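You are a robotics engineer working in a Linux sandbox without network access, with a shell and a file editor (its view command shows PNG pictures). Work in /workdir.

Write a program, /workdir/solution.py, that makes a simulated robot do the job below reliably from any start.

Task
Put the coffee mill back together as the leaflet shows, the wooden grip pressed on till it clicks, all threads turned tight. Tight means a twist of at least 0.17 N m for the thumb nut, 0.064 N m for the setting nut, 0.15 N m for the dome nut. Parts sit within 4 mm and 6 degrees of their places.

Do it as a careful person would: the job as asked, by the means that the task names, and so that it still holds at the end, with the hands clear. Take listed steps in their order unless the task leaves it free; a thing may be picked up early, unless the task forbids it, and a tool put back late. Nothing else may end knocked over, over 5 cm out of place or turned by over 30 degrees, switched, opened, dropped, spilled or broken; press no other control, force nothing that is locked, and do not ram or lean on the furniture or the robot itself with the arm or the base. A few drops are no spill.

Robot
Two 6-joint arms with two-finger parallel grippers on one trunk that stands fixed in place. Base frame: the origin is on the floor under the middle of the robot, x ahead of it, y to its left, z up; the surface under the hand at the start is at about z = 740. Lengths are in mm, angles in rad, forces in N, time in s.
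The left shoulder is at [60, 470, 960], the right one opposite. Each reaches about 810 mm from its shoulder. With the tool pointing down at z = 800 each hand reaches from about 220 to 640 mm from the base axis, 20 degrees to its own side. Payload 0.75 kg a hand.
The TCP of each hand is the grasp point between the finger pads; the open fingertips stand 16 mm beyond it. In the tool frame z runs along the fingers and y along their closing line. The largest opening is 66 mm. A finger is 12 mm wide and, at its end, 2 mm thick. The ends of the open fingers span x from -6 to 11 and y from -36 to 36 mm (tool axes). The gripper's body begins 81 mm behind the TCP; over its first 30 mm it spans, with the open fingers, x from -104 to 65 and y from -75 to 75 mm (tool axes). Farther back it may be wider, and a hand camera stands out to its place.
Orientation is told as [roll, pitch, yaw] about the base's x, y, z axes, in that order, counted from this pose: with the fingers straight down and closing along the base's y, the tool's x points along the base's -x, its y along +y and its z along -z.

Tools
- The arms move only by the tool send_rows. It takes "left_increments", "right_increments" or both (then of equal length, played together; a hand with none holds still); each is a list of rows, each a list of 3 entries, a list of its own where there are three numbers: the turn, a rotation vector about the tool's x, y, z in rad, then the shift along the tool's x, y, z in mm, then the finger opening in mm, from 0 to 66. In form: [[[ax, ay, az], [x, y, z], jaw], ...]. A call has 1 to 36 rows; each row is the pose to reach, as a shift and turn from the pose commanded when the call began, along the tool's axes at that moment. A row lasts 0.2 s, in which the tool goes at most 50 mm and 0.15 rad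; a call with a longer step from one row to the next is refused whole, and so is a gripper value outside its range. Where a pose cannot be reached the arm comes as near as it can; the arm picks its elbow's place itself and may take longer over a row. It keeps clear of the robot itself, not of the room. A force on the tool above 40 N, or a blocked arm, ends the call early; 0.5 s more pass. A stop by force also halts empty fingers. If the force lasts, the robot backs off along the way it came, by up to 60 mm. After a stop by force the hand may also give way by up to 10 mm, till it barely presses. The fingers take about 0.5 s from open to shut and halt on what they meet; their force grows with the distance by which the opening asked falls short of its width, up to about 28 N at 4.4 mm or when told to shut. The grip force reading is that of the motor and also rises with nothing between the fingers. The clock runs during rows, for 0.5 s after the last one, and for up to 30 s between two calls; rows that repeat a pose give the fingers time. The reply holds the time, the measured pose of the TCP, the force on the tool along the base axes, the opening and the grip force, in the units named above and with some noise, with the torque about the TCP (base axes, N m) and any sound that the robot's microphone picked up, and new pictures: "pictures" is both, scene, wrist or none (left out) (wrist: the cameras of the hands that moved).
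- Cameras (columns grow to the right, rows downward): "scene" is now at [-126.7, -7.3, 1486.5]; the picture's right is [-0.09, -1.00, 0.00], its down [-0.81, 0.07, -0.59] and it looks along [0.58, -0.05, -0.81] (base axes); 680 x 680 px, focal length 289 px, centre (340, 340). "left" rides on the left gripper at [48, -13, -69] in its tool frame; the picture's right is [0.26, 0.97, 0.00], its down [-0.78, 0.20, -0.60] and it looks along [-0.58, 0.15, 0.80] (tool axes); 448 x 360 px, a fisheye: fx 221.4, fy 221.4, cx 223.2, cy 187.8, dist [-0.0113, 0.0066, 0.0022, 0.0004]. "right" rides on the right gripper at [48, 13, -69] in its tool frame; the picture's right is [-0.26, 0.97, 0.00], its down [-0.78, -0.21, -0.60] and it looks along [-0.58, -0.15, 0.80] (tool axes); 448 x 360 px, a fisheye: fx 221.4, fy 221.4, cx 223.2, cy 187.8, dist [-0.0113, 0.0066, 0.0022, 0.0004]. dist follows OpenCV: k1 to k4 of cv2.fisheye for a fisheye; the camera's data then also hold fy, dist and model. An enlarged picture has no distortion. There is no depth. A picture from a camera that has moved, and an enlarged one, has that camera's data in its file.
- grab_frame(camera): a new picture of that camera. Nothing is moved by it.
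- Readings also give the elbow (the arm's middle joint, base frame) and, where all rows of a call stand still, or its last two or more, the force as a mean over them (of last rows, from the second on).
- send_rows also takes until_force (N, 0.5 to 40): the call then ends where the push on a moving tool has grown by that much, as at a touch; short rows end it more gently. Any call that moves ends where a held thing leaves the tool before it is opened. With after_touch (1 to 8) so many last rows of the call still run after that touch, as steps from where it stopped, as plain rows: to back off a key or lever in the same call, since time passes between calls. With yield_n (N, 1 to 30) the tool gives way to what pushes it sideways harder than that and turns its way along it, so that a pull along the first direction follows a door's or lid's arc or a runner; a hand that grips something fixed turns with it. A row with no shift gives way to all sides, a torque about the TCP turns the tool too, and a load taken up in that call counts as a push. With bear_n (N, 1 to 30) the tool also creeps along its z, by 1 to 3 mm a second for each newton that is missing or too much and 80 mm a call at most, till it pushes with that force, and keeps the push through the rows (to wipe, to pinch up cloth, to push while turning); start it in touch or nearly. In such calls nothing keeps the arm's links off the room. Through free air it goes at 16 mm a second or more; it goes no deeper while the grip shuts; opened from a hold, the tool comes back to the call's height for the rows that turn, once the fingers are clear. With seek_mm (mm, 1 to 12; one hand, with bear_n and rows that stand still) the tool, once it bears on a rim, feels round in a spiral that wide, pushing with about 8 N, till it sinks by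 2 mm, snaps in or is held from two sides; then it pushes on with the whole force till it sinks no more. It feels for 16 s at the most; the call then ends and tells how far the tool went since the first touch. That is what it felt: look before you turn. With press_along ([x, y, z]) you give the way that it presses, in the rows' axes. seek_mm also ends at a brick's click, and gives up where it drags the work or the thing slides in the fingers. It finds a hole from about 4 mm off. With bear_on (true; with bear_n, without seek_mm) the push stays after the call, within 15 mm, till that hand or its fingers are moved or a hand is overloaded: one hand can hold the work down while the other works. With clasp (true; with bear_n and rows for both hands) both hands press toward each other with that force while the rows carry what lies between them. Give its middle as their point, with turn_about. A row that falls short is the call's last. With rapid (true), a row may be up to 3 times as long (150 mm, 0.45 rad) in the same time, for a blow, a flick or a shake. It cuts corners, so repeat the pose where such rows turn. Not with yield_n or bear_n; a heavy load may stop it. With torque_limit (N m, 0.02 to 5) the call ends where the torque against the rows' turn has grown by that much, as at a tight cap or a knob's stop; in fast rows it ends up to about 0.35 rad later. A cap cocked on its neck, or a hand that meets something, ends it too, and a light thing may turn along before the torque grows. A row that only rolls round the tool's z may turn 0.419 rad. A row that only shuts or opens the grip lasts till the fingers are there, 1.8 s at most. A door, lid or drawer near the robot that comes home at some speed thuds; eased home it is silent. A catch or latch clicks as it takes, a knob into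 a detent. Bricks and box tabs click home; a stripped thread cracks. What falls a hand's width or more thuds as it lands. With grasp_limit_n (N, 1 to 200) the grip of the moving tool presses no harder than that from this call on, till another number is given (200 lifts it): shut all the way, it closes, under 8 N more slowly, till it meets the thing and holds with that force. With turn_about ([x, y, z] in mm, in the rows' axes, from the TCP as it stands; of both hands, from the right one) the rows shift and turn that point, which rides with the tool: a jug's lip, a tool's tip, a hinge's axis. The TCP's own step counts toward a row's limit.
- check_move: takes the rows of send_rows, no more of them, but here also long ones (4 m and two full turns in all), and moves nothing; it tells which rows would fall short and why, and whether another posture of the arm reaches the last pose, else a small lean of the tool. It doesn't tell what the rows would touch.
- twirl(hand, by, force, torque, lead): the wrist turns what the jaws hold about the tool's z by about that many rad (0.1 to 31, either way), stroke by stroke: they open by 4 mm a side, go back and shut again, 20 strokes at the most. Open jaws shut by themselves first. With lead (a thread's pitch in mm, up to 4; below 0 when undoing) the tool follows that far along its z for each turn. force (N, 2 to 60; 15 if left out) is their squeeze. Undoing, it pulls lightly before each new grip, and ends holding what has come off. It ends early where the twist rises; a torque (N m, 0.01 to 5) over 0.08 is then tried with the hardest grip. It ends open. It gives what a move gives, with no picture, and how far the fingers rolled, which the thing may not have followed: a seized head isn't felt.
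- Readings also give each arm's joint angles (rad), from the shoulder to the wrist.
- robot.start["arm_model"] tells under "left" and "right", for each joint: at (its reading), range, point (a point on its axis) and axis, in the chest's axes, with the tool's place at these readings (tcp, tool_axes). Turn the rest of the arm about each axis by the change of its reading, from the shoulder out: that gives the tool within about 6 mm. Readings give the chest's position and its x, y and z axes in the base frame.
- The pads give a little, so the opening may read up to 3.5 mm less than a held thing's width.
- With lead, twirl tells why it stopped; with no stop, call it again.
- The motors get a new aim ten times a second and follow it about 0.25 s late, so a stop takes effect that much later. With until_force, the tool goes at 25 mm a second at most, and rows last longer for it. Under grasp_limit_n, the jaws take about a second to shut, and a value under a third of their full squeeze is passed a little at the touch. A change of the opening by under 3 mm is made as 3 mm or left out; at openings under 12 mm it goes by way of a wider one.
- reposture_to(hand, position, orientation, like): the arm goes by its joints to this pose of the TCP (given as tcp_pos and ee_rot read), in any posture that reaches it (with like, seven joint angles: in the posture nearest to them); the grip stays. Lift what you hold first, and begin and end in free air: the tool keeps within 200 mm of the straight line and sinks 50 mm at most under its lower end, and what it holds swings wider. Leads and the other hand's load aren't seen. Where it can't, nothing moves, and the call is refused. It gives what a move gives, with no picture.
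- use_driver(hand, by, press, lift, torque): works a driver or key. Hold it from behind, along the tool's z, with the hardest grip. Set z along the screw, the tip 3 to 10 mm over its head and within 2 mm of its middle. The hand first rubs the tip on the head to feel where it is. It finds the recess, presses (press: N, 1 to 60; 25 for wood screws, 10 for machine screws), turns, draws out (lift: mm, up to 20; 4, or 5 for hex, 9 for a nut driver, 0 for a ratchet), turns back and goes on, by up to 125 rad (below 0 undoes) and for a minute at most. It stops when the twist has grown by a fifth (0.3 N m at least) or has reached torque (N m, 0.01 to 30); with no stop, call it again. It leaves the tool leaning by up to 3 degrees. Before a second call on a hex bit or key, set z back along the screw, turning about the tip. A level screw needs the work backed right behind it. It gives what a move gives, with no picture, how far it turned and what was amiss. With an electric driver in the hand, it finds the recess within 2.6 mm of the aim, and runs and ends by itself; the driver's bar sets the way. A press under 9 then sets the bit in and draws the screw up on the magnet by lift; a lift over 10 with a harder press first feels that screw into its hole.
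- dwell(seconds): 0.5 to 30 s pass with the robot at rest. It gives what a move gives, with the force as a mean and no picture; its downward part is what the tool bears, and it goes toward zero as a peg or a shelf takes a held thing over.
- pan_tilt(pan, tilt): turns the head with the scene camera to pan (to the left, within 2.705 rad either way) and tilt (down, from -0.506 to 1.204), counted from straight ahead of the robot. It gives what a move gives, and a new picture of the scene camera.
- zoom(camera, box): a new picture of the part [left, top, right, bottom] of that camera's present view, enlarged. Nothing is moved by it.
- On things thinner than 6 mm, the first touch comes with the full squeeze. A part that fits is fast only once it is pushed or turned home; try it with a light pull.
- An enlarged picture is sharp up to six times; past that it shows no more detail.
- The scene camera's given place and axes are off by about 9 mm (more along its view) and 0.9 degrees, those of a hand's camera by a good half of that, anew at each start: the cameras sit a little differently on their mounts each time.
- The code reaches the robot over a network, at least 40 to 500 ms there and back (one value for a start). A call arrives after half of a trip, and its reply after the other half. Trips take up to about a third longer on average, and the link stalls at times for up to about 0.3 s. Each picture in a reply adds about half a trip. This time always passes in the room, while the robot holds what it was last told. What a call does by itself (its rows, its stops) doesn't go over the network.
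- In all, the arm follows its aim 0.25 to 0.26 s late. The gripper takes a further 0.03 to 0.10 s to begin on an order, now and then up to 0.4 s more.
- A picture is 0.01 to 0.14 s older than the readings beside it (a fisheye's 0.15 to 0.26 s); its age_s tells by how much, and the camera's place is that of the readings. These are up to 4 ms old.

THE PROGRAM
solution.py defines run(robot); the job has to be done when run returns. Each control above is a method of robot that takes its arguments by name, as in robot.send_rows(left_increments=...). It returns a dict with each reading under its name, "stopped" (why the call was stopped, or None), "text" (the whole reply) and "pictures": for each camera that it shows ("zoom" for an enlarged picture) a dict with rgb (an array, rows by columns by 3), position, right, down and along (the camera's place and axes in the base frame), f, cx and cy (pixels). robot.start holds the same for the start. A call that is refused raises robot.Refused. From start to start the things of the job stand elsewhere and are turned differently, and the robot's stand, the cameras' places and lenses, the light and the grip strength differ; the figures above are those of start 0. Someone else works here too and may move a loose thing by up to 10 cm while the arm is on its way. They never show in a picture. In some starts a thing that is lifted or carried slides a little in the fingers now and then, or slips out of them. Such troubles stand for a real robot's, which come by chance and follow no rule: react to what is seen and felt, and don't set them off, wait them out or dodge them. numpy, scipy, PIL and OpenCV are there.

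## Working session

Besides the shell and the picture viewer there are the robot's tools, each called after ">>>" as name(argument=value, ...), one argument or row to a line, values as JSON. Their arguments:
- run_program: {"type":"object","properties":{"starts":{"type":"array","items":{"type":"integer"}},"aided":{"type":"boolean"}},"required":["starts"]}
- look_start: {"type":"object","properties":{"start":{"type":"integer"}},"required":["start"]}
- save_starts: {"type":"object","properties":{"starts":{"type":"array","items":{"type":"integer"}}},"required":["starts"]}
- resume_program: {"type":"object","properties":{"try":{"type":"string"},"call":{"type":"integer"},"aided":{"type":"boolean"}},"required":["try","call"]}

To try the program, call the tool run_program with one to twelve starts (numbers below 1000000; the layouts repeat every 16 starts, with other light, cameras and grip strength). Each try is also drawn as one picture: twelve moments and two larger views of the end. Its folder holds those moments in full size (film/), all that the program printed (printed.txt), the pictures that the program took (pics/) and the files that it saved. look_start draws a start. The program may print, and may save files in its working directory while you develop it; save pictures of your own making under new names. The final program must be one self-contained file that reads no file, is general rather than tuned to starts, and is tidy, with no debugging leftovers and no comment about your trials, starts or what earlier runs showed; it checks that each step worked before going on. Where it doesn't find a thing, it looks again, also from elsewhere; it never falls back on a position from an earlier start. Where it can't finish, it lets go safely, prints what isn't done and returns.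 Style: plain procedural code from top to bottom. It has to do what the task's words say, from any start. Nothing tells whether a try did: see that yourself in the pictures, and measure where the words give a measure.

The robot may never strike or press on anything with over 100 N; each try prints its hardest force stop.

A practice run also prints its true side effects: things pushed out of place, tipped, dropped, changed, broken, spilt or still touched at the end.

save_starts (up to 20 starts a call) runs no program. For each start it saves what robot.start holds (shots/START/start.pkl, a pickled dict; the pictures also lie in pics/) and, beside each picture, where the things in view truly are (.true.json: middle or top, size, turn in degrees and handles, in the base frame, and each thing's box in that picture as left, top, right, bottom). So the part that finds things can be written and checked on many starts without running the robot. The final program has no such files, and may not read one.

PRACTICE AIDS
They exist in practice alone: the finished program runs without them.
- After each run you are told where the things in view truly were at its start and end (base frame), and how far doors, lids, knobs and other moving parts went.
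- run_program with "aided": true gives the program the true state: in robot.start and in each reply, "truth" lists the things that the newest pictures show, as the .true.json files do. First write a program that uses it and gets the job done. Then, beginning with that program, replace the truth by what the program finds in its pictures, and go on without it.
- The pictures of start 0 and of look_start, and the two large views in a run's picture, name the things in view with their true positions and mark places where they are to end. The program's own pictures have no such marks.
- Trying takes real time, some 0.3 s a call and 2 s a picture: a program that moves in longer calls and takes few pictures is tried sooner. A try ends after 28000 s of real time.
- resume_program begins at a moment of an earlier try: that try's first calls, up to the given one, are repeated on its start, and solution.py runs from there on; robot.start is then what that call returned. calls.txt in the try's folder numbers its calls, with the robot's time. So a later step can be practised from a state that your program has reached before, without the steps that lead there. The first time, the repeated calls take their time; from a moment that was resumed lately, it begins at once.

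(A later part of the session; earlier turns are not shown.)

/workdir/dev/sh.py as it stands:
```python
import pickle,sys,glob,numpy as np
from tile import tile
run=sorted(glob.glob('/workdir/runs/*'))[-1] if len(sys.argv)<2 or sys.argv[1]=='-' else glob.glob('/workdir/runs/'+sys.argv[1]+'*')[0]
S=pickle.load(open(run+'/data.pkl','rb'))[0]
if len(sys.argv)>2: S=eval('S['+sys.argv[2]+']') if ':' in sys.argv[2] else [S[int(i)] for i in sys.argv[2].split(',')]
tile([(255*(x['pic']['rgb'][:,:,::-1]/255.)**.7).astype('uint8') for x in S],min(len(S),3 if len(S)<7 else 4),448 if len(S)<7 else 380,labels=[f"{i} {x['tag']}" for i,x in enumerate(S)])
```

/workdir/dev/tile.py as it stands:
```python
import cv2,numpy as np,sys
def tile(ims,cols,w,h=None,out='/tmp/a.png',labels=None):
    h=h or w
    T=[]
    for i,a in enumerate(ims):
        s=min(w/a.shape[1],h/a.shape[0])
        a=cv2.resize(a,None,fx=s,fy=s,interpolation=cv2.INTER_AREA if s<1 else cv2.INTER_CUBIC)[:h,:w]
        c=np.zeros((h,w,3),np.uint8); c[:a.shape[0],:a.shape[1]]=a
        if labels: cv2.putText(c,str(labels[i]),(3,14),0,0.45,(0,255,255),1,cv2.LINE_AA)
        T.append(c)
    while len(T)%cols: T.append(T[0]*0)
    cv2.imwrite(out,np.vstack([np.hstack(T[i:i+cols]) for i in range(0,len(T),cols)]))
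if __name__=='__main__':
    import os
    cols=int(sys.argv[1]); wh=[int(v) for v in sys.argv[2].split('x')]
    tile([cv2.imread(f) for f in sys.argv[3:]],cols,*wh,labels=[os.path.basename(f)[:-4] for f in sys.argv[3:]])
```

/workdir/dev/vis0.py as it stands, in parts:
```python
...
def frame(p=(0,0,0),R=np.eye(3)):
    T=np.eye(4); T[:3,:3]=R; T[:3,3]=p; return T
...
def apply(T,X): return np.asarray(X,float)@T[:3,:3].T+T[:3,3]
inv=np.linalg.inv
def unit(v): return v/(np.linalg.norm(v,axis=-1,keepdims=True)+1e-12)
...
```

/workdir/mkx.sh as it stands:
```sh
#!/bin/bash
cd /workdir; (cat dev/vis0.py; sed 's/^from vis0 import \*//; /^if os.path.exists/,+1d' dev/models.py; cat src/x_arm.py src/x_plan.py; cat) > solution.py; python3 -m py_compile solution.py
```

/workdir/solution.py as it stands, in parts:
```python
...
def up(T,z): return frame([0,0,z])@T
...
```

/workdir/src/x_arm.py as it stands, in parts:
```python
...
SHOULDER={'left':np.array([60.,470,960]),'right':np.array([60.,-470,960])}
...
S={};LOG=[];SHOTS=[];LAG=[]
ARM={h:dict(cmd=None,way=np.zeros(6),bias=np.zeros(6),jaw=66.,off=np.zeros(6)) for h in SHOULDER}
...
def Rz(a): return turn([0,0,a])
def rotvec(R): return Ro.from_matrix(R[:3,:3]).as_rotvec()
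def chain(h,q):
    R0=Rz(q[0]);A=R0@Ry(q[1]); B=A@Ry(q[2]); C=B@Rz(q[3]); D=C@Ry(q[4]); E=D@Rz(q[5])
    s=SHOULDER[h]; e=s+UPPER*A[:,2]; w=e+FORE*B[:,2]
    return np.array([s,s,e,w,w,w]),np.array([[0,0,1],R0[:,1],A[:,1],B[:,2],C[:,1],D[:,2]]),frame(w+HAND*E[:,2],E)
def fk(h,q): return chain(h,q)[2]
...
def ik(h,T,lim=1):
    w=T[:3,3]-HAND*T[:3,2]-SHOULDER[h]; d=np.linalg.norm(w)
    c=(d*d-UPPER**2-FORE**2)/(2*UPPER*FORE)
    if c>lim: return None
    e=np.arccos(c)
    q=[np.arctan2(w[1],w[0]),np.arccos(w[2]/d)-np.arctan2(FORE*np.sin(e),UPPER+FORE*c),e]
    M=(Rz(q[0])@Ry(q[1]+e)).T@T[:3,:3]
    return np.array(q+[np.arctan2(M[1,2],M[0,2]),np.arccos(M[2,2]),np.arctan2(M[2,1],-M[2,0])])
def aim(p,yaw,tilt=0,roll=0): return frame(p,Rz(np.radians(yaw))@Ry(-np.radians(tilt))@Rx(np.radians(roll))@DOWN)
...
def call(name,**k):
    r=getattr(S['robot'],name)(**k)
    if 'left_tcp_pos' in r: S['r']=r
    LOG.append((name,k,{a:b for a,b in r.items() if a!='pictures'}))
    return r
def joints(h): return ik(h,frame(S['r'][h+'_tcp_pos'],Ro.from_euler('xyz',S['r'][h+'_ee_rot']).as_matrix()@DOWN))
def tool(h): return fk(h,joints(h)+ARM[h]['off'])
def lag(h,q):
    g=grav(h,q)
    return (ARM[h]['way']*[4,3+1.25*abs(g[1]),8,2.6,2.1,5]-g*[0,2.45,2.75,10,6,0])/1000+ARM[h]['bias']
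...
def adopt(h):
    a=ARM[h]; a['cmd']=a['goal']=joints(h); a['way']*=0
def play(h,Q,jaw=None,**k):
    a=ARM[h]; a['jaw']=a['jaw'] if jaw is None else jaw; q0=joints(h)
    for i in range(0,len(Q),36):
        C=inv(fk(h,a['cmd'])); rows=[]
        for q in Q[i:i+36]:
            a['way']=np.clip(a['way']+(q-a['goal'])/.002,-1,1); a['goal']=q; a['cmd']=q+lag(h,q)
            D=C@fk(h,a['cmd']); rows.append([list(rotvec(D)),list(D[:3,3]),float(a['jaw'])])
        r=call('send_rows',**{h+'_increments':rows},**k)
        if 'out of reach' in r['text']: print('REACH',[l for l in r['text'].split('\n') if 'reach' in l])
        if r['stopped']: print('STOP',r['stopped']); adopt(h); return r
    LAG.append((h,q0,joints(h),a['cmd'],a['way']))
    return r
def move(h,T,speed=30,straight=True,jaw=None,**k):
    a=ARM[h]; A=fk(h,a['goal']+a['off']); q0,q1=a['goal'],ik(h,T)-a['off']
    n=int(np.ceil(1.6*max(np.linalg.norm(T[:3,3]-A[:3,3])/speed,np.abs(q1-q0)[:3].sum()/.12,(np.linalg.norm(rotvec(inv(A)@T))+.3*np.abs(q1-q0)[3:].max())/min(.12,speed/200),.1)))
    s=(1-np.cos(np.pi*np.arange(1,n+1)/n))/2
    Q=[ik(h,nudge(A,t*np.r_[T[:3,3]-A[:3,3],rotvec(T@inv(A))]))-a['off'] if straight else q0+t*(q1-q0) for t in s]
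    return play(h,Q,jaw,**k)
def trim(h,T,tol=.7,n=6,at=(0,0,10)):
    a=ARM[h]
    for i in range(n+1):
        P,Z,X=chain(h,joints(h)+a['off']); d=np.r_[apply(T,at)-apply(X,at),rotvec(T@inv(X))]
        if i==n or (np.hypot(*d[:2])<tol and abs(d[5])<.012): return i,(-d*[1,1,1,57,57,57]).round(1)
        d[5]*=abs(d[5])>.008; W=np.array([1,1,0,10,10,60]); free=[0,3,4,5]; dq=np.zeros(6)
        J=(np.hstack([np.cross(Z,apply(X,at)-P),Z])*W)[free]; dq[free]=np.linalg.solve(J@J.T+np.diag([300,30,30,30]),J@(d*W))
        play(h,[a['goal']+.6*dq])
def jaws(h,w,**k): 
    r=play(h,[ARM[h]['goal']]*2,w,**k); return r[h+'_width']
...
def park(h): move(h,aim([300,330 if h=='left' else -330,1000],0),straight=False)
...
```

>>> resume_program(
  try="015_start9",
  call=81,
  aided=true,
)

```text
start 9: the program ran to its end; ended at 383 s after 166 calls; force stops 0; side effects: mill bridge is still touched; picture: runs/016_start9/film.png
truly, at the start (base frame, mm): mill case middle [648.0, -47.0, 812.0], turned -96.0 degrees; grounds tray middle [482.0, 36.0, 757.0], turned -108.0 degrees; top board middle [643.0, 123.0, 754.0], turned -80.0 degrees; burr ring middle [573.0, -170.0, 752.0], turned -111.0 degrees; burr spindle middle [566.0, -247.0, 797.0], turned -126.0 degrees; red hopper middle [679.0, -197.0, 756.0], turned -91.0 degrees; iron bridge middle [411.0, -118.0, 753.0], turned -78.0 degrees; white spacer middle [441.0, 122.0, 746.0], turned -88.0 degrees; mill crank middle [358.0, -128.0, 761.0], turned -78.0 degrees; brass collar middle [517.0, -272.0, 744.0], turned -97.0 degrees; thumb nut middle [371.0, 39.0, 746.0], turned -59.0 degrees; thumb nut middle [438.0, 173.0, 746.0], turned -93.0 degrees; setting nut middle [540.0, 234.0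, 745.0], turned -55.0 degrees; dome nut middle [446.0, -229.0, 749.0], turned -98.0 degrees; wooden grip middle [543.0, -333.0, 759.0], turned -68.0 degrees; red wound bobbin middle [390.0, -810.0, 746.0], turned -90.0 degrees
truly, at the end (base frame, mm): mill case middle [267.0, 4.0, 812.0], turned 1.0 degrees; grounds tray middle [353.0, 118.0, 757.0], turned -141.0 degrees; top board middle [268.0, 5.0, 829.0], turned -179.0 degrees; burr ring middle [270.0, 5.0, 838.0], turned -148.0 degrees; burr spindle middle [276.0, 5.0, 867.0], turned -91.0 degrees; red hopper middle [266.0, 5.0, 849.0], turned 21.0 degrees; iron bridge middle [272.0, 4.0, 926.0], turned -180.0 degrees; white spacer middle [441.0, 122.0, 746.0], turned -88.0 degrees; mill crank middle [358.0, -128.0, 761.0], turned -78.0 degrees; brass collar middle [517.0, -272.0, 744.0], turned -97.0 degrees; thumb nut middle [365.0, 39.0, 746.0], turned -34.0 degrees; thumb nut middle [438.0, 173.0, 746.0], turned -93.0 degrees; setting nut middle [540.0, 234.0, 745.0], turned -55.0 degrees; dome nut middle [446.0, -229.0, 749.0], turned -98.0 degrees; bridge rest middle [385.0, -123.0, 745.0], turned -78.0 degrees; blue xylophone bar middle [445.0, 440.0, 745.0], turned -92.0 degrees
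-56.0 tilt 27 [811.0, 866.0]
call 57
== spindle right 16 az24/t0 az61/t0
trim (0, array([-0.1, -0.2,  0.1,  0.1, -0. ,  0.2]))
at (0, array([ 0.5, -0.6, -1.1,  0. , -0.1,  0. ]))
w 6.5
  T burr spindle [265.0, 5.0, 927.0] yaw 1.0 tilt 1 [870.0, 983.0]
held off [ 1.2 -0.6  0. ]
trim (0, array([ 0.1,  0.2, -2.8, -0.5, -0.2,  0.5]))
  T burr spindle [267.0, 5.0, 902.0] yaw 2.0 tilt 0 [845.0, 958.0]
call 76
down [267.5   4.5 930.1] err [-0.7  1.   1. ] F [1.9, 6.4, -1.3] w 6.5
  z13 [268.3   3.6 922.4] err [0.1 0.2 1.4] F [0.3, 1.4, 1.1] w 6.5
  z5 [270.6   3.4 915.3] err [2.4 0.  2.4] F [0.3, 1.3, 1.1] w 6.5
  z-3 [270.5   2.  907.1] err [ 2.4 -1.4  2.2] F [2.1, 1.8, 0.4] w 6.5
  T burr spindle [269.0, 4.0, 871.0] yaw 1.0 tilt 1 [814.0, 928.0]
  T mill case [267.0, 4.0, 812.0] yaw 91.0 tilt 0 [740.0, 884.0]
  T burr spindle [270.0, 4.0, 867.0] yaw 1.0 tilt 0 [810.0, 923.0]
call 88
== hopper right 34 az-61/t27 az46/t27
trim (6, array([ 1.2,  0.4, -3. , -0. , -0.4, -0.1]))
at (0, array([ 1.2,  1.6,  2.6,  0.4, -0.3, -0.1]))
w 1.9
  T red hopper [267.0, 5.0, 881.0] yaw 108.0 tilt 2 [864.0, 899.0]
held off [ 1.5 -0.8  0. ]
trim (8, array([-1.2,  0.5, -0.1,  0.2, -0.3,  0.8]))
  T red hopper [266.0, 4.0, 860.0] yaw 109.0 tilt 2 [842.0, 878.0]
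call 121
down [302.1 -22.9 864.3] err [2.6 1.1 3.1] F [-0.5, 0.6, 7.4] w 1.9
  z-3 [302.2 -22.9 864.2] err [2.7 1.1 3. ] F [-0.6, 0.9, 7.4] w 1.9
  T red hopper [268.0, 4.0, 850.0] yaw 111.0 tilt 3 [832.0, 869.0]
  T mill case [267.0, 4.0, 812.0] yaw 91.0 tilt 0 [740.0, 884.0]
  T red hopper [265.0, 5.0, 849.0] yaw 111.0 tilt 0 [833.0, 865.0]
call 131
== bridge right 57 az-258/t0 az1/t0
trim (2, array([-0.1, -0.4, -2. ,  0. ,  0.4, -0.1]))
at (0, array([ 0.1,  0.2, -0.2, -0.3, -0.2, -0.2]))
w 17.5
  T iron bridge [265.0, 6.0, 952.0] yaw -90.0 tilt 0 [949.0, 956.0]
held off [ 3.2 -0.7  0. ]
trim (8, array([ 0.6, -0. ,  2.1,  0.9, -0.6, -0.2]))
  T iron bridge [268.0, 3.0, 934.0] yaw -90.0 tilt 2 [930.0, 937.0]
call 161
down [271.9   4.8 933.7] err [1.6 1.6 6.6] F [-2.9, -5.5, 7.9] w 17.5
    ['t: 380.4', 'the right tool went since the first touch: [3.2, -4.2, -0.1]', 'stops so far: 1']
seek [274.9   0.5 933.9] err [0. 0. 0.] F [0.1, 6.0, 8.4] w 17.5
  T mill case [267.0, 4.0, 812.0] yaw 91.0 tilt 0 [740.0, 884.0]
  T iron bridge [272.0, 1.0, 926.0] yaw -89.0 tilt 2 [922.0, 931.0]
  z42 [275.4   2.8 933.5] err [ 5.2 -0.4 14. ] F [1.5, 4.4, 14.3] w 17.5
BLOCKED
  T iron bridge [272.0, 4.0, 926.0] yaw -90.0 tilt 3 [920.0, 932.0]
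```

```bash
cd /workdir && head -32 runs/016_start9/printed.txt; python3 dev/sh.py 016 1,2,3,4,6,8
```

```text
== ring right 90 az-216/t-24 az1/t-24
trim (1, array([ 0.3, -0.1, -1.4,  0. , -0.2, -0. ]))
at (0, array([ 0. , -0.1,  0.4,  0.1, -0. , -0.1]))
w 0.0
== ring right 101 az40/t24 az1/t24
trim (5, array([-0.5,  0. , -5.7, -0.3, -0.1,  0.1]))
at (0, array([ 1.1,  0.1,  1.8, -0.2, -0.2,  0.2]))
w 51.3
  T burr ring [265.0, 4.0, 872.0] yaw -59.0 tilt 1 [859.0, 884.0]
held off [ 2.3 -1.5  0. ]
trim (8, array([-0.2, -0.7, -3.7, -0. ,  0.2, -0.1]))
  T burr ring [267.0, 3.0, 847.0] yaw -59.0 tilt 1 [834.0, 860.0]
call 45
down [270.4   3.7 867.5] err [2.7 2.4 7.3] F [-1.6, -0.3, 4.9] w 51.3
    ['t: 216.3', 'the right tool went since the first touch: [-3.9, -4.9, -9.1]', 'stops so far: 1', 'stopped in row 5 (right hand): it sank and bears again, or is held from two sides; the commanded pose is now the measured one']
seek [266.3  -1.1 858.3] err [0. 0. 0.] F [-0.1, -1.3, -0.1] w 51.3
  T mill case [267.0, 3.0, 812.0] yaw 91.0 tilt 0 [740.0, 884.0]
  T burr ring [270.0, 1.0, 838.0] yaw -56.0 tilt 27 [811.0, 865.0]
  z4 [269.    3.1 862.4] err [1.4 1.7 9.1] F [-2.5, -8.3, -1.9] w 51.3
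BLOCKED
  T burr ring [273.0, 6.0, 842.0] yaw -57.0 tilt 26 [815.0, 868.0]
  T mill case [267.0, 4.0, 812.0] yaw 91.0 tilt 0 [740.0, 884.0]
  T burr ring [272.0, 6.0, 838.0] yaw -56.0 tilt 27 [811.0, 866.0]
call 57
== spindle right 16 az24/t0 az61/t0
trim (0, array([-0.1, -0.2,  0.1,  0.1, -0. ,  0.2]))
at (0, array([ 0.5, -0.6, -1.1,  0. , -0.1,  0. ]))
w 6.5
  T burr spindle [265.0, 5.0, 927.0] yaw 1.0 tilt 1 [870.0, 983.0]
held off [ 1.2 -0.6  0. ]
trim (0, array([ 0.1,  0.2, -2.8, -0.5, -0.2,  0.5]))
  T burr spindle [267.0, 5.0, 902.0] yaw 2.0 tilt 0 [845.0, 958.0]
```

View /tmp/a.png

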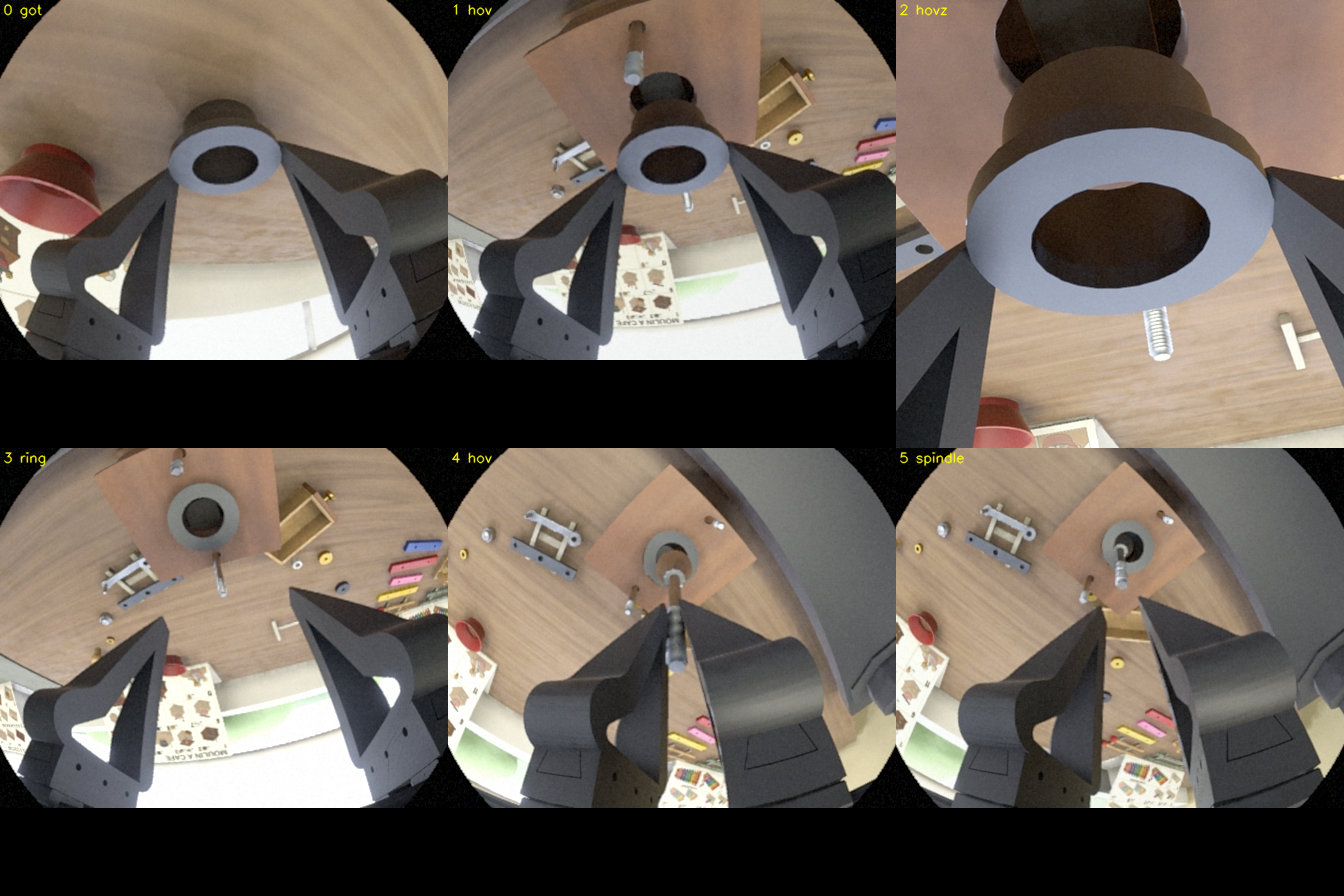

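```bash
cd /workdir
./mkx.sh <<'E'
def raw(h,q,n=1):
    a=ARM[h]; D=inv(fk(h,a['cmd']))@fk(h,q); a['cmd']=q
    call('send_rows',**{h+'_increments':[[list(rotvec(D)),list(D[:3,3]),float(a['jaw'])]]*n}); a['goal']=joints(h)
    SHOTS.append((S['tag'],q,joints(h),S['r'][h+'_force'],S['r'][h+'_moment'],S['r']['t']))
def main():
    h='right'; park('left')
    for step in(.3,.7,1.5,3):
        T=aim([280,0,1000],40); move(h,T,straight=False); S['tag']=step
        C=fk(h,ARM[h]['cmd']); side=np.cross([0,0,1],unit(np.r_[(T[:3,3]-SHOULDER[h])[:2],0]))
        for i in range(1,51):
            raw(h,ik(h,frame(side*.4*min(i,50-i)+[0,0,-step*i])@C))
        for i in range(10): raw(h,ARM[h]['cmd'],5)
E
```

```text
(no output)
```

>>> run_program(
  starts=[9],
  aided=true,
)

```text
start 9: the program ran to its end; ended at 249 s after 248 calls; force stops 0; side effects: none; picture: runs/017_start9/film.png
truly, at the start (base frame, mm): mill case middle [648.0, -47.0, 812.0], turned -96.0 degrees; grounds tray middle [482.0, 36.0, 757.0], turned -108.0 degrees; top board middle [643.0, 123.0, 754.0], turned -80.0 degrees; burr ring middle [573.0, -170.0, 752.0], turned -111.0 degrees; burr spindle middle [566.0, -247.0, 797.0], turned -126.0 degrees; red hopper middle [679.0, -197.0, 756.0], turned -91.0 degrees; iron bridge middle [411.0, -118.0, 753.0], turned -78.0 degrees; white spacer middle [441.0, 122.0, 746.0], turned -88.0 degrees; mill crank middle [358.0, -128.0, 761.0], turned -78.0 degrees; brass collar middle [517.0, -272.0, 744.0], turned -97.0 degrees; thumb nut middle [371.0, 39.0, 746.0], turned -59.0 degrees; thumb nut middle [438.0, 173.0, 746.0], turned -93.0 degrees; setting nut middle [540.0, 234.0, 745.0], turned -55.0 degrees; dome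 nut middle [446.0, -229.0, 749.0], turned -98.0 degrees; wooden grip middle [543.0, -333.0, 759.0], turned -68.0 degrees; red wound bobbin middle [390.0, -810.0, 746.0], turned -90.0 degrees
truly, at the end (base frame, mm): mill case middle [648.0, -47.0, 812.0], turned -96.0 degrees; grounds tray middle [482.0, 36.0, 757.0], turned -108.0 degrees; top board middle [643.0, 123.0, 754.0], turned -80.0 degrees; burr ring middle [573.0, -170.0, 752.0], turned -111.0 degrees; burr spindle middle [566.0, -247.0, 797.0], turned -126.0 degrees; red hopper middle [679.0, -197.0, 756.0], turned -91.0 degrees; iron bridge middle [411.0, -118.0, 753.0], turned -78.0 degrees; white spacer middle [441.0, 122.0, 746.0], turned -88.0 degrees; mill crank middle [358.0, -128.0, 761.0], turned -78.0 degrees; brass collar middle [517.0, -272.0, 744.0], turned -97.0 degrees; thumb nut middle [371.0, 39.0, 746.0], turned -59.0 degrees; thumb nut middle [438.0, 173.0, 746.0], turned -93.0 degrees; setting nut middle [540.0, 234.0, 745.0], turned -55.0 degrees; dome nut middle [446.0, -229.0, 749.0], turned -98.0 degrees; wooden grip middle [543.0, -333.0, 759.0], turned -68.0 degrees; bridge rest middle [385.0, -123.0, 745.0], turned -78.0 degrees
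```

```bash
cd /workdir/dev && python3 -c "import matplotlib; print(matplotlib.__version__)"; cat > plot.py <<'E'
import numpy as np,cv2
COL=[(0,0,220),(0,150,0),(220,0,0),(0,160,220),(200,0,200),(120,120,0),(0,0,0)]
def panel(Y,w=330,h=170,lim=None,title=''):
    Y=np.array(Y,float); Y=Y[:,None] if Y.ndim==1 else Y
    im=np.full((h,w,3),255,np.uint8); lo,hi=lim or (np.nanmin(Y),np.nanmax(Y)); hi+=1e-6
    st=10**np.floor(np.log10((hi-lo)/2)); f=lambda y:int(h-8-(y-lo)/(hi-lo)*(h-22))
    for g in np.arange(np.ceil(lo/st)*st,hi,st): cv2.line(im,(0,f(g)),(w,f(g)),(215,215,215))
    for k,y in enumerate(Y.T):
        P=np.array([(5+i*(w-10)/(len(y)-1),f(v)) for i,v in enumerate(y)],int); cv2.polylines(im,[P],False,COL[k%7],1,cv2.LINE_AA)
    cv2.putText(im,f'{title} {lo:.1f}..{hi:.1f} grid {st:g}',(3,11),0,.4,(0,0,0)); cv2.rectangle(im,(0,0),(w-1,h-1),(0,0,0)); return im
def grid(rows): cv2.imwrite('/tmp/a.png',np.vstack([np.hstack(r) for r in rows]))
E
cat > fine.py <<'E'
from models import *
exec(open('../src/x_arm.py').read())
from plot import *
D=pickle.load(open('../runs/017_start9/data.pkl','rb'))[0]
rows=[]
for tag in(.3,.7,1.5,3):
    C=np.array([d[1] for d in D if d[0]==tag]); Q=np.array([d[2] for d in D if d[0]==tag])
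    P=np.array([fk('right',q)[:3,3]-fk('right',c)[:3,3] for q,c in zip(Q,C)])@Rz(Q[0,0])
    rows.append([panel((C-Q)[:,:3]*1000,450,220,title=f'{tag} lag123'),panel((C-Q)[:,3:]*1000,450,220,title='lag456'),panel(P,450,220,title='rad,tan,z')])
grid(rows)
E
python3 fine.py
```

```text
Traceback (most recent call last):
  File "<string>", line 1, in <module>
    import matplotlib; print(matplotlib.__version__)
    ^^^^^^^^^^^^^^^^^
ModuleNotFoundError: No module named 'matplotlib'
```

View /tmp/a.png

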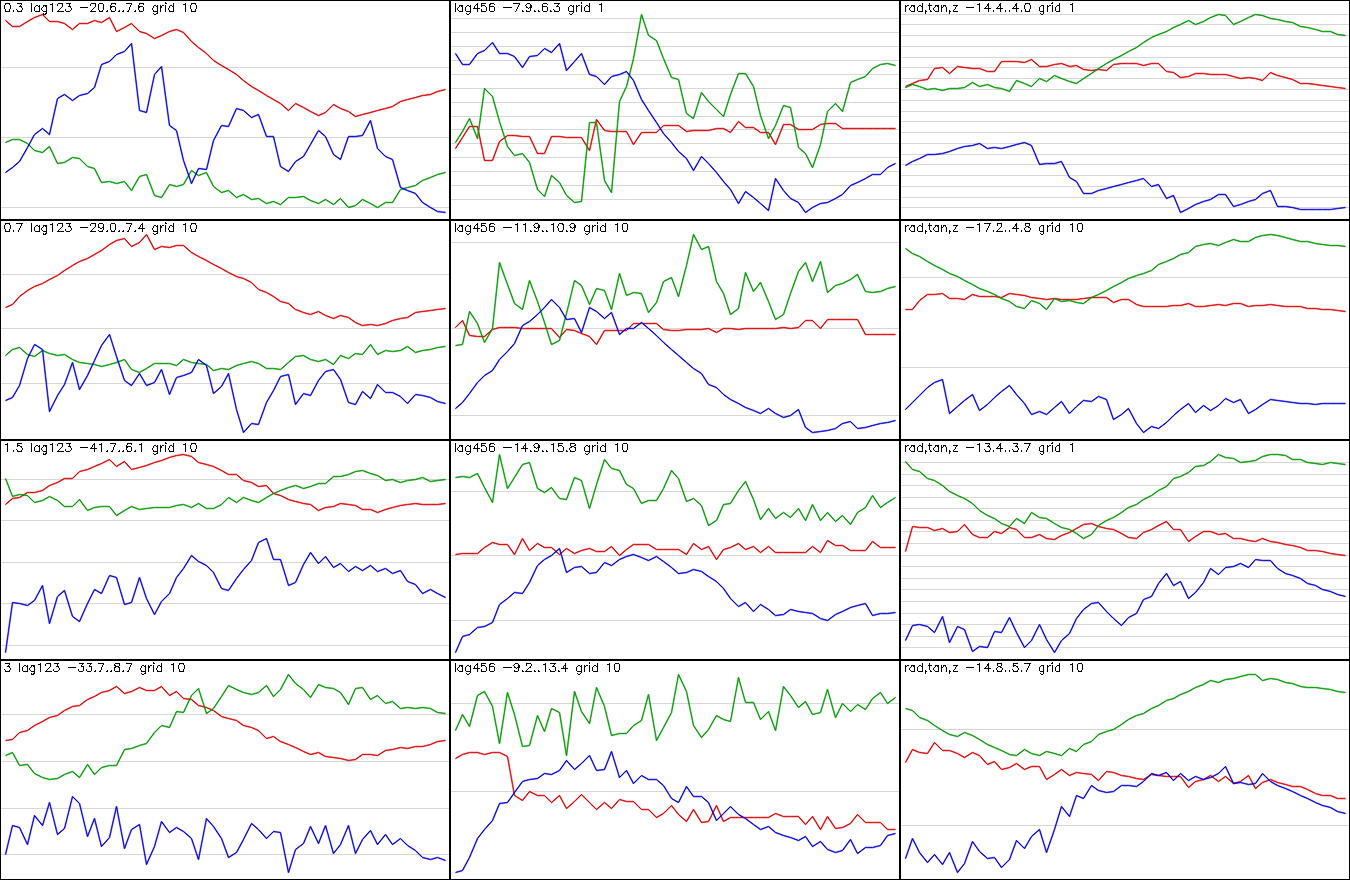

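```bash
cd /workdir/dev && cat > fine2.py <<'E'
from models import *
exec(open('../src/x_arm.py').read())
from plot import *
D=pickle.load(open('../runs/017_start9/data.pkl','rb'))[0]
rows=[]
np.set_printoptions(precision=3)
for tag in(.3,1.5):
    L=[d for d in D if d[0]==tag]
    C=np.array([d[1] for d in L]); Q=np.array([d[2] for d in L])
    tau=[]
    for d in L:
        P,Z,T=chain('right',d[2]); tau.append(-np.hstack([np.cross(Z,T[:3,3]-P)/1000,Z])@np.r_[d[3],d[4]])
    tau=np.array(tau); r=[]
    for j in range(6):
        e=(C-Q)[:,j]*1000; k=[80,80,80,10,10,10][j]; t=tau[:,j]/k*1000
        r.append(panel(np.c_[e-e.mean(),t-t.mean(),np.r_[0,np.diff(Q[:,j])]*1000],450,220,title=f'{tag} q{j+1} lag,tau/k,dq'))
    rows+=[r[:3],r[3:]]
print(D[5])
grid(rows)
E
python3 fine2.py; ls -la --time-style=full-iso ../runs/017_start9/ | head
```

```text
(0.3, array([ 1.161,  0.805,  0.656, -0.06 ,  1.664,  0.42 ]), array([ 1.153,  0.817,  0.665, -0.055,  1.664,  0.415]), [1.8, 3.3, 2.9], [-0.04, 0.0, 0.04], 22.2)
total 2112
drwxr-xr-x  4 agent agent    4096 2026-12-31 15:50:49.673047536 +0000 .
drwxr-xr-x 30 agent agent    4096 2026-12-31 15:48:21.705042961 +0000 ..
-rw-r--r--  1 agent agent    5255 1970-01-01 00:00:00.000000000 +0000 calls.txt
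-rw-r--r--  1 agent agent 1127057 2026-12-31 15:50:41.561047285 +0000 data.pkl
drwxr-xr-x  2 agent agent    4096 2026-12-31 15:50:49.649047535 +0000 film
-rw-r--r--  1 agent agent  975013 1970-01-01 00:00:00.000000000 +0000 film.png
drwxr-xr-x  2 agent agent    4096 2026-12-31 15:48:22.006883506 +0000 pics
-rw-r--r--  1 agent agent       0 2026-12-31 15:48:21.977138691 +0000 printed.txt
-rw-r--r--  1 agent agent   25494 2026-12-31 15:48:21.710759793 +0000 solution.py
```

View /tmp/a.png

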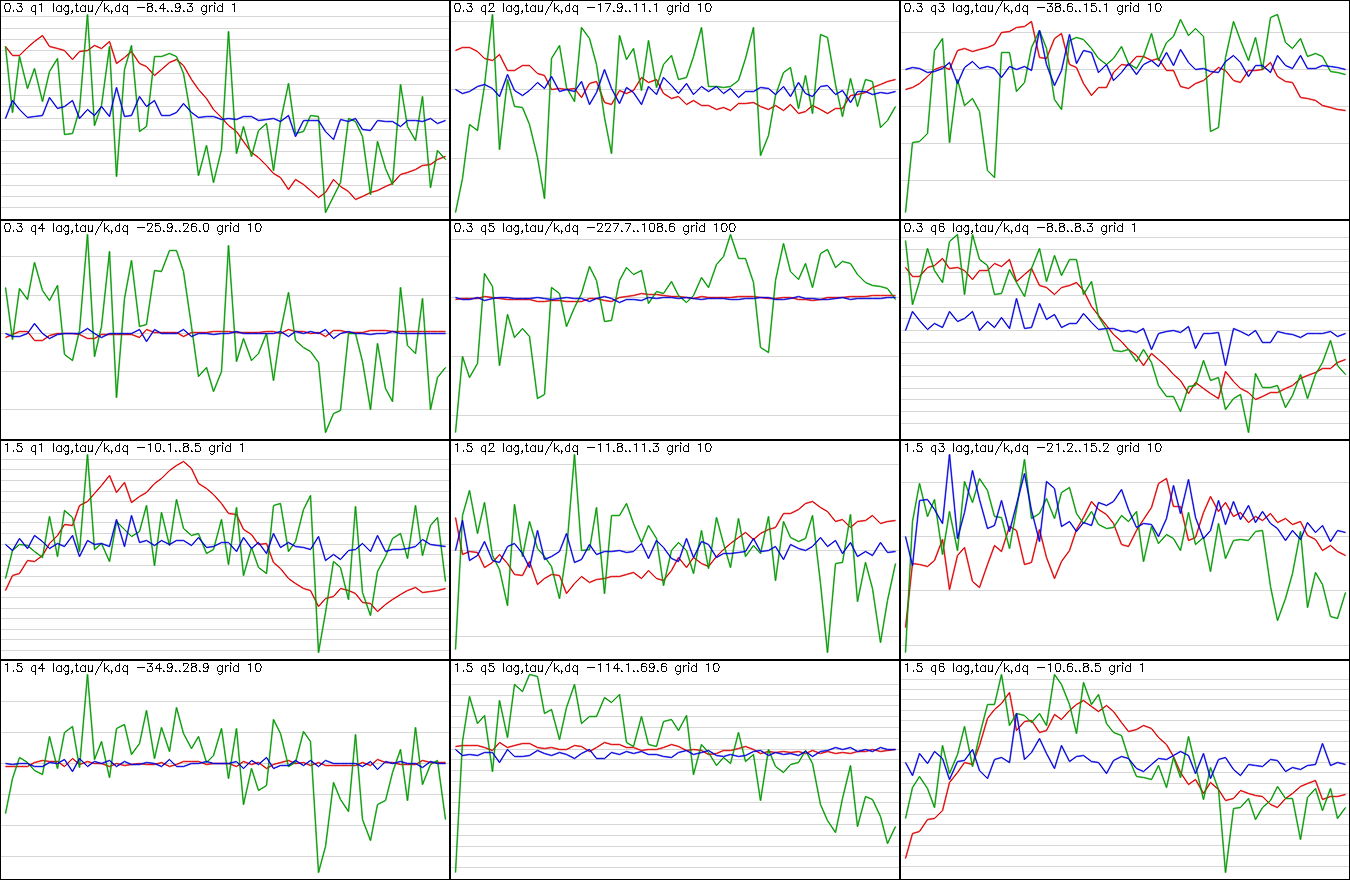

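```bash
cd /workdir && ls -la --time-style=full-iso runs/012_*/solution.py runs/012_*/data.pkl | awk '{print $7,$9}'; ./mkx.sh <<'E'
def raw(h,q,n=1,ramp=False):
    a=ARM[h]; C=inv(fk(h,a['cmd'])); q0=a['cmd']; a['cmd']=q; rows=[]; j0=joints(h)
    for i in range(n):
        D=C@fk(h,q0+(q-q0)*((i+1)/n if ramp else 1)); rows.append([list(rotvec(D)),list(D[:3,3]),float(a['jaw'])])
    call('send_rows',**{h+'_increments':rows}); a['goal']=joints(h)
    print(S['tag'],(q-q0)*1000,(joints(h)-j0)*1000,(fk(h,joints(h))[:3,3]-S['p0'])@Rz(j0[0]),S['r'][h+'_joint angles'])
def main():
    h='right'; park('left'); T=aim([280,0,950],40); move(h,up(T,30),straight=False); move(h,T,5); S['p0']=fk(h,joints(h))[:3,3]
    for tag,dz,n,m,ramp in(('zero',0,1,4,0),('tiny',.01,1,6,0),('step',1,1,1,0),('zero',0,1,3,0),('step',1,1,1,0),('zero',0,1,3,0),('step4',1,4,8,0),('ramp5',1,5,8,1)):
        S['tag']=tag
        for i in range(m): raw(h,ik(h,up(fk(h,ARM[h]['cmd']),-dz)) if dz else ARM[h]['cmd'],n,ramp)
E
```

```text
14:38:58.436914237 runs/012_start0/data.pkl
14:37:06.457473716 runs/012_start0/solution.py
14:39:11.740914649 runs/012_start1/data.pkl
14:37:19.010375941 runs/012_start1/solution.py
14:39:02.644914367 runs/012_start2/data.pkl
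14:37:05.536685654 runs/012_start2/solution.py
14:39:26.412915102 runs/012_start3/data.pkl
14:37:07.179471813 runs/012_start3/solution.py
14:39:17.416914824 runs/012_start4/data.pkl
14:37:19.491839759 runs/012_start4/solution.py
14:38:59.724914277 runs/012_start9/data.pkl
14:37:07.181311262 runs/012_start9/solution.py
```

>>> run_program(
  starts=[9],
  aided=true,
)

```text
start 9: the program ran to its end; ended at 59 s after 40 calls; force stops 0; side effects: none; picture: runs/018_start9/film.png
truly, at the start (base frame, mm): mill case middle [648.0, -47.0, 812.0], turned -96.0 degrees; grounds tray middle [482.0, 36.0, 757.0], turned -108.0 degrees; top board middle [643.0, 123.0, 754.0], turned -80.0 degrees; burr ring middle [573.0, -170.0, 752.0], turned -111.0 degrees; burr spindle middle [566.0, -247.0, 797.0], turned -126.0 degrees; red hopper middle [679.0, -197.0, 756.0], turned -91.0 degrees; iron bridge middle [411.0, -118.0, 753.0], turned -78.0 degrees; white spacer middle [441.0, 122.0, 746.0], turned -88.0 degrees; mill crank middle [358.0, -128.0, 761.0], turned -78.0 degrees; brass collar middle [517.0, -272.0, 744.0], turned -97.0 degrees; thumb nut middle [371.0, 39.0, 746.0], turned -59.0 degrees; thumb nut middle [438.0, 173.0, 746.0], turned -93.0 degrees; setting nut middle [540.0, 234.0, 745.0], turned -55.0 degrees; dome nut middle [446.0, -229.0, 749.0], turned -98.0 degrees; wooden grip middle [543.0, -333.0, 759.0], turned -68.0 degrees; red wound bobbin middle [390.0, -810.0, 746.0], turned -90.0 degrees
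truly, at the end (base frame, mm): mill case middle [648.0, -47.0, 812.0], turned -96.0 degrees; grounds tray middle [482.0, 36.0, 757.0], turned -108.0 degrees; top board middle [643.0, 123.0, 754.0], turned -80.0 degrees; burr ring middle [573.0, -170.0, 752.0], turned -111.0 degrees; burr spindle middle [566.0, -247.0, 797.0], turned -126.0 degrees; red hopper middle [679.0, -197.0, 756.0], turned -91.0 degrees; iron bridge middle [411.0, -118.0, 753.0], turned -78.0 degrees; white spacer middle [441.0, 122.0, 746.0], turned -88.0 degrees; mill crank middle [358.0, -128.0, 761.0], turned -78.0 degrees; brass collar middle [517.0, -272.0, 744.0], turned -97.0 degrees; thumb nut middle [371.0, 39.0, 746.0], turned -59.0 degrees; thumb nut middle [438.0, 173.0, 746.0], turned -93.0 degrees; setting nut middle [540.0, 234.0, 745.0], turned -55.0 degrees; dome nut middle [446.0, -229.0, 749.0], turned -98.0 degrees; wooden grip middle [543.0, -333.0, 759.0], turned -68.0 degrees; bridge rest middle [385.0, -123.0, 745.0], turned -78.0 degrees
5, 0.621, 0.0, 1.035, -0.061, 1.497, 0.415]
zero [0. 0. 0. 0. 0. 0.] [ 0.   0.   0.3 -0.  -0.3  0. ] [-0.7  0.7 -3.2] [1.155, 0.621, 0.0, 1.035, -0.061, 1.497, 0.415]
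zero [0. 0. 0. 0. 0. 0.] [ 0.7  0.3 -0.2  0.  -0.1  0.7] [-0.7  1.  -3.3] [1.155, 0.621, 0.0, 1.035, -0.061, 1.497, 0.415]
step4 [ 0.   0.3  2.8 -0.  -3.1  0.2] [-0.4 -0.3  2.6  0.6 -5.8 -0.1] [-0.1  0.9 -3.9] [1.155, 0.621, 0.0, 1.037, -0.061, 1.492, 0.415]
step4 [ 0.   0.3  2.7 -0.  -3.1  0.2] [ 0.7  1.2 -1.1 -1.7 -1.5  1. ] [ 0.4  1.  -4.2] [1.155, 0.621, 0.0, 1.038, -0.061, 1.489, 0.415]
step4 [ 0.   0.4  2.7 -0.  -3.1  0.2] [-0.9 -0.4  5.   1.7 -3.2 -0.8] [-0.   0.9 -5.5] [1.155, 0.621, 0.0, 1.042, -0.061, 1.487, 0.415]
step4 [ 0.   0.4  2.7 -0.  -3.1  0.2] [ 0.5 -0.8  9.8 -0.  -8.9  1. ] [-0.5  1.1 -8. ] [1.155, 0.621, 0.0, 1.051, -0.061, 1.478, 0.415]
step4 [ 0.   0.4  2.7 -0.  -3.1  0.2] [ 0.4  1.6  4.  -1.5 -3.8  0.8] [ -0.7   1.  -10. ] [1.155, 0.621, 0.0, 1.058, -0.063, 1.473, 0.415]
step4 [ 0.   0.4  2.7 -0.  -3.1  0.2] [ 0.3 -0.8  6.7  1.7 -4.5  0.3] [ -1.3   1.5 -11.6] [1.155, 0.621, 0.0, 1.061, -0.059, 1.47, 0.415]
step4 [ 0.   0.4  2.6 -0.  -3.   0.2] [ 0.2  0.9 -0.9  0.  -0.   0.2] [ -1.1   1.6 -11.8] [1.155, 0.623, 0.0, 1.061, -0.059, 1.468, 0.415]
step4 [ 0.   0.4  2.6 -0.  -3.   0.2] [-0.5 -0.6  2.   1.  -4.1 -0.4] [ -0.8   1.5 -12.1] [1.155, 0.623, 0.0, 1.063, -0.059, 1.466, 0.415]
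ramp5 [ 0.   0.4  2.6 -0.  -3.   0.2] [ 0.7  0.8 -0.4 -1.8  0.4  0.9] [ -0.8   1.5 -12.4] [1.155, 0.623, 0.0, 1.063, -0.059, 1.466, 0.415]
ramp5 [ 0.   0.4  2.6 -0.  -3.   0.2] [-0.9  0.1  3.3  2.2 -3.6 -3. ] [ -0.9   1.5 -13.5] [1.155, 0.623, 0.0, 1.066, -0.059, 1.463, 0.415]
ramp5 [ 0.   0.5  2.6 -0.  -3.   0.2] [ 0.2  1.3 -1.3  0.  -0.   0.2] [ -0.6   1.6 -13.8] [1.155, 0.623, 0.0, 1.066, -0.059, 1.461, 0.415]
ramp5 [ 0.   0.5  2.5 -0.  -3.   0.2] [-0.2  0.7  2.4 -0.  -3.1  0. ] [ -0.6   1.5 -14.9] [1.155, 0.623, 0.0, 1.07, -0.059, 1.457, 0.415]
ramp5 [ 0.   0.5  2.5 -0.  -3.   0.2] [-0.  -2.3 10.  -0.1 -7.7  0.4] [ -1.3   1.5 -16.7] [1.155, 0.625, 0.0, 1.075, -0.059, 1.452, 0.417]
ramp5 [ 0.   0.5  2.5 -0.  -3.   0.2] [ 0.1  2.5 -0.3 -0.8 -4.   0.5] [ -0.5   1.4 -17.9] [1.155, 0.625, 0.0, 1.077, -0.059, 1.449, 0.417]
ramp5 [ 0.   0.5  2.5 -0.  -3.   0.2] [ 0.7  0.5  0.7 -0.  -1.2  0.8] [ -0.5   1.8 -18.4] [1.155, 0.625, 0.0, 1.079, -0.059, 1.445, 0.417]
ramp5 [ 0.   0.5  2.5 -0.  -3.   0.2] [-0.4  1.3 -1.3  0.8  1.8 -0.6] [ -0.5   1.7 -18.7] [1.155, 0.627, 0.0, 1.079, -0.059, 1.445, 0.417]
```

```bash
cd /workdir && head -20 runs/018_start9/printed.txt
```

```text
zero [0. 0. 0. 0. 0. 0.] [ 0.1 -0.5  1.6 -0.  -1.   0.2] [-0.1  0.1 -0.2] [1.154, 0.618, 0.0, 1.031, -0.061, 1.497, 0.415]
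zero [0. 0. 0. 0. 0. 0.] [ 0.5  0.2  0.3 -0.9 -0.1  0.6] [-0.2  0.1 -0.4] [1.154, 0.618, 0.0, 1.033, -0.061, 1.497, 0.415]
zero [0. 0. 0. 0. 0. 0.] [-0.6 -0.7  2.6 -0.  -1.9 -0.5] [-0.4 -0.2 -0.8] [1.154, 0.618, 0.0, 1.033, -0.061, 1.497, 0.415]
zero [0. 0. 0. 0. 0. 0.] [ 0.   0.7 -0.6  0.4  0.9  0.9] [-0.4 -0.1 -1. ] [1.154, 0.618, 0.0, 1.033, -0.061, 1.497, 0.415]
tiny [ 0.  0.  0. -0. -0.  0.] [ 0.1 -0.5  1.6 -0.  -1.   0.2] [-0.5 -0.  -1.2] [1.154, 0.618, 0.0, 1.033, -0.061, 1.497, 0.415]
tiny [ 0.  0.  0. -0. -0.  0.] [ 0.3  0.2 -0.4  0.   0.2  0.2] [-0.5  0.1 -1.2] [1.154, 0.618, 0.0, 1.033, -0.061, 1.497, 0.415]
tiny [ 0.  0.  0. -0. -0.  0.] [ 0.2 -0.1  0.9 -0.  -0.7  0.2] [-0.5  0.2 -1.4] [1.154, 0.618, 0.0, 1.035, -0.061, 1.497, 0.415]
tiny [ 0.  0.  0. -0. -0.  0.] [-0.2  1.1 -1.5  0.8  2.3 -0.4] [-0.7  0.3 -1.5] [1.155, 0.618, 0.0, 1.035, -0.061, 1.497, 0.415]
tiny [ 0.  0.  0. -0. -0.  0.] [ 0.   0.1  0.5 -0.  -0.6  0. ] [-0.7  0.3 -1.7] [1.155, 0.62, 0.0, 1.035, -0.061, 1.497, 0.415]
tiny [ 0.  0.  0. -0. -0.  0.] [ 0.7  0.8 -0.2 -1.8  0.3 -0.1] [-0.7  0.3 -2. ] [1.155, 0.62, 0.0, 1.035, -0.061, 1.497, 0.415]
step [-0.   0.3  2.8 -0.  -3.1  0.2] [-0.4  1.4 -0.8  0.8  1.2 -0.5] [-0.8  0.2 -2.5] [1.155, 0.62, 0.0, 1.035, -0.061, 1.497, 0.415]
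zero [0. 0. 0. 0. 0. 0.] [ 0.5 -0.5  1.5  0.  -1.   0.6] [-0.9  0.5 -2.7] [1.155, 0.62, 0.0, 1.035, -0.061, 1.497, 0.415]
zero [0. 0. 0. 0. 0. 0.] [ 0.   0.   0.3 -0.  -0.3  0. ] [-0.9  0.5 -2.8] [1.155, 0.621, 0.0, 1.035, -0.061, 1.497, 0.415]
zero [0. 0. 0. 0. 0. 0.] [ 0.2 -0.1  0.6  0.  -0.4  0.2] [-0.9  0.6 -2.9] [1.155, 0.621, 0.0, 1.035, -0.061, 1.497, 0.415]
step [ 0.   0.3  2.8 -0.  -3.1  0.2] [ 0.2 -1.   2.2 -0.8 -3.  -0.5] [-0.8  0.5 -3. ] [1.155, 0.621, 0.0, 1.035, -0.061, 1.497, 0.415]
zero [0. 0. 0. 0. 0. 0.] [-0.1  1.9 -2.9  0.8  2.9 -0.3] [-0.7  0.7 -3.1] [1.155, 0.621, 0.0, 1.035, -0.061, 1.497, 0.415]
zero [0. 0. 0. 0. 0. 0.] [ 0.   0.   0.3 -0.  -0.3  0. ] [-0.7  0.7 -3.2] [1.155, 0.621, 0.0, 1.035, -0.061, 1.497, 0.415]
zero [0. 0. 0. 0. 0. 0.] [ 0.7  0.3 -0.2  0.  -0.1  0.7] [-0.7  1.  -3.3] [1.155, 0.621, 0.0, 1.035, -0.061, 1.497, 0.415]
step4 [ 0.   0.3  2.8 -0.  -3.1  0.2] [-0.4 -0.3  2.6  0.6 -5.8 -0.1] [-0.1  0.9 -3.9] [1.155, 0.621, 0.0, 1.037, -0.061, 1.492, 0.415]
step4 [ 0.   0.3  2.7 -0.  -3.1  0.2] [ 0.7  1.2 -1.1 -1.7 -1.5  1. ] [ 0.4  1.  -4.2] [1.155, 0.621, 0.0, 1.038, -0.061, 1.489, 0.415]
```

```bash
cd /workdir
python3 - <<'E'
s=open('/workdir/src/x_arm.py').read()
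a=s.index("def play("); b=s.index("def move(")
s=s[:a]+'''def play(h,Q,jaw=None,keen=.002,**k):
    a=ARM[h]; a['jaw']=a['jaw'] if jaw is None else jaw; Q=list(Q)+[Q[-1]]*2
    for i in range(0,len(Q),36):
        C=inv(fk(h,a['cmd'])); rows=[]
        for j,q in enumerate(Q[i:i+36],i+1):
            a['way']=np.clip(a['way']+(q-a['goal'])/keen,-1,1)*(j<len(Q)); a['goal']=q; a['cmd']=q+lag(h,q)
            D=C@fk(h,a['cmd']); rows.append([list(rotvec(D)),list(D[:3,3]),float(a['jaw'])])
        r=call('send_rows',**{h+'_increments':rows},**k)
        if 'out of reach' in r['text']: print('REACH',[l for l in r['text'].split('\\n') if 'reach' in l])
        if r['stopped']: print('STOP',r['stopped']); adopt(h); return r
    return r
'''+s[b:]
a=s.index("def trim("); b=s.index("def jaws(")
s=s[:a]+'''def miss(h,T,at):
    X=tool(h); return np.r_[apply(T,at)-apply(X,at),rotvec(T@inv(X))[2]]
def inch(h,d,at):
    a=ARM[h]; P,Z,X=chain(h,a['goal']+a['off']); free=[1,3,4,5]; dq=np.zeros(6)
    J=np.c_[np.cross(Z,apply(X,at)-P),Z[:,2]][free]; dq[free]=np.linalg.solve(J.T,d)
    play(h,[a['goal']+dq],keen=np.array([1,1,1,1,1,3])/1000)
def trim(h,T,tol=.2,n=8,at=(0,0,10),ztol=1):
    for i in range(n+1):
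        d=miss(h,T,at)
        if S.get('say'): print('    ',d*[1,1,1,57])
        if i==n or (np.hypot(*d[:2])<tol and abs(d[2])<ztol and abs(d[3])<.008): return i,(-d*[1,1,1,57]).round(2)
        inch(h,.75*d*[1,1,abs(d[2])>ztol*.6,abs(d[3])>.004],at)
'''+s[b:]
open('/workdir/src/x_arm.py','w').write(s)
E
./mkx.sh <<'E'
def main():
    np.set_printoptions(precision=2); rng=np.random.default_rng(1)
    h='right'; park('left'); move(h,aim([280,0,1000],40),straight=False); at=(0,0,10)
    for i in range(10):
        T=aim([rng.uniform(240,320),rng.uniform(-50,50),rng.uniform(900,950)],rng.uniform(0,90),rng.choice([0,0,24])); move(h,up(T,30),straight=False); move(h,T,8)
        S['say']=i<3; e=miss(h,T,at); print(e[:3],trim(h,T,.15),end=' peck')
        for j in range(3): d=miss(h,up(T,-2*j-2),at); inch(h,d*[.5,.5,1,0],at); print(-miss(h,T,at)[:3],end='')
        call('dwell',seconds=4); print(' rest',-miss(h,T,at)[:3])
E
```

```text
(no output)
```

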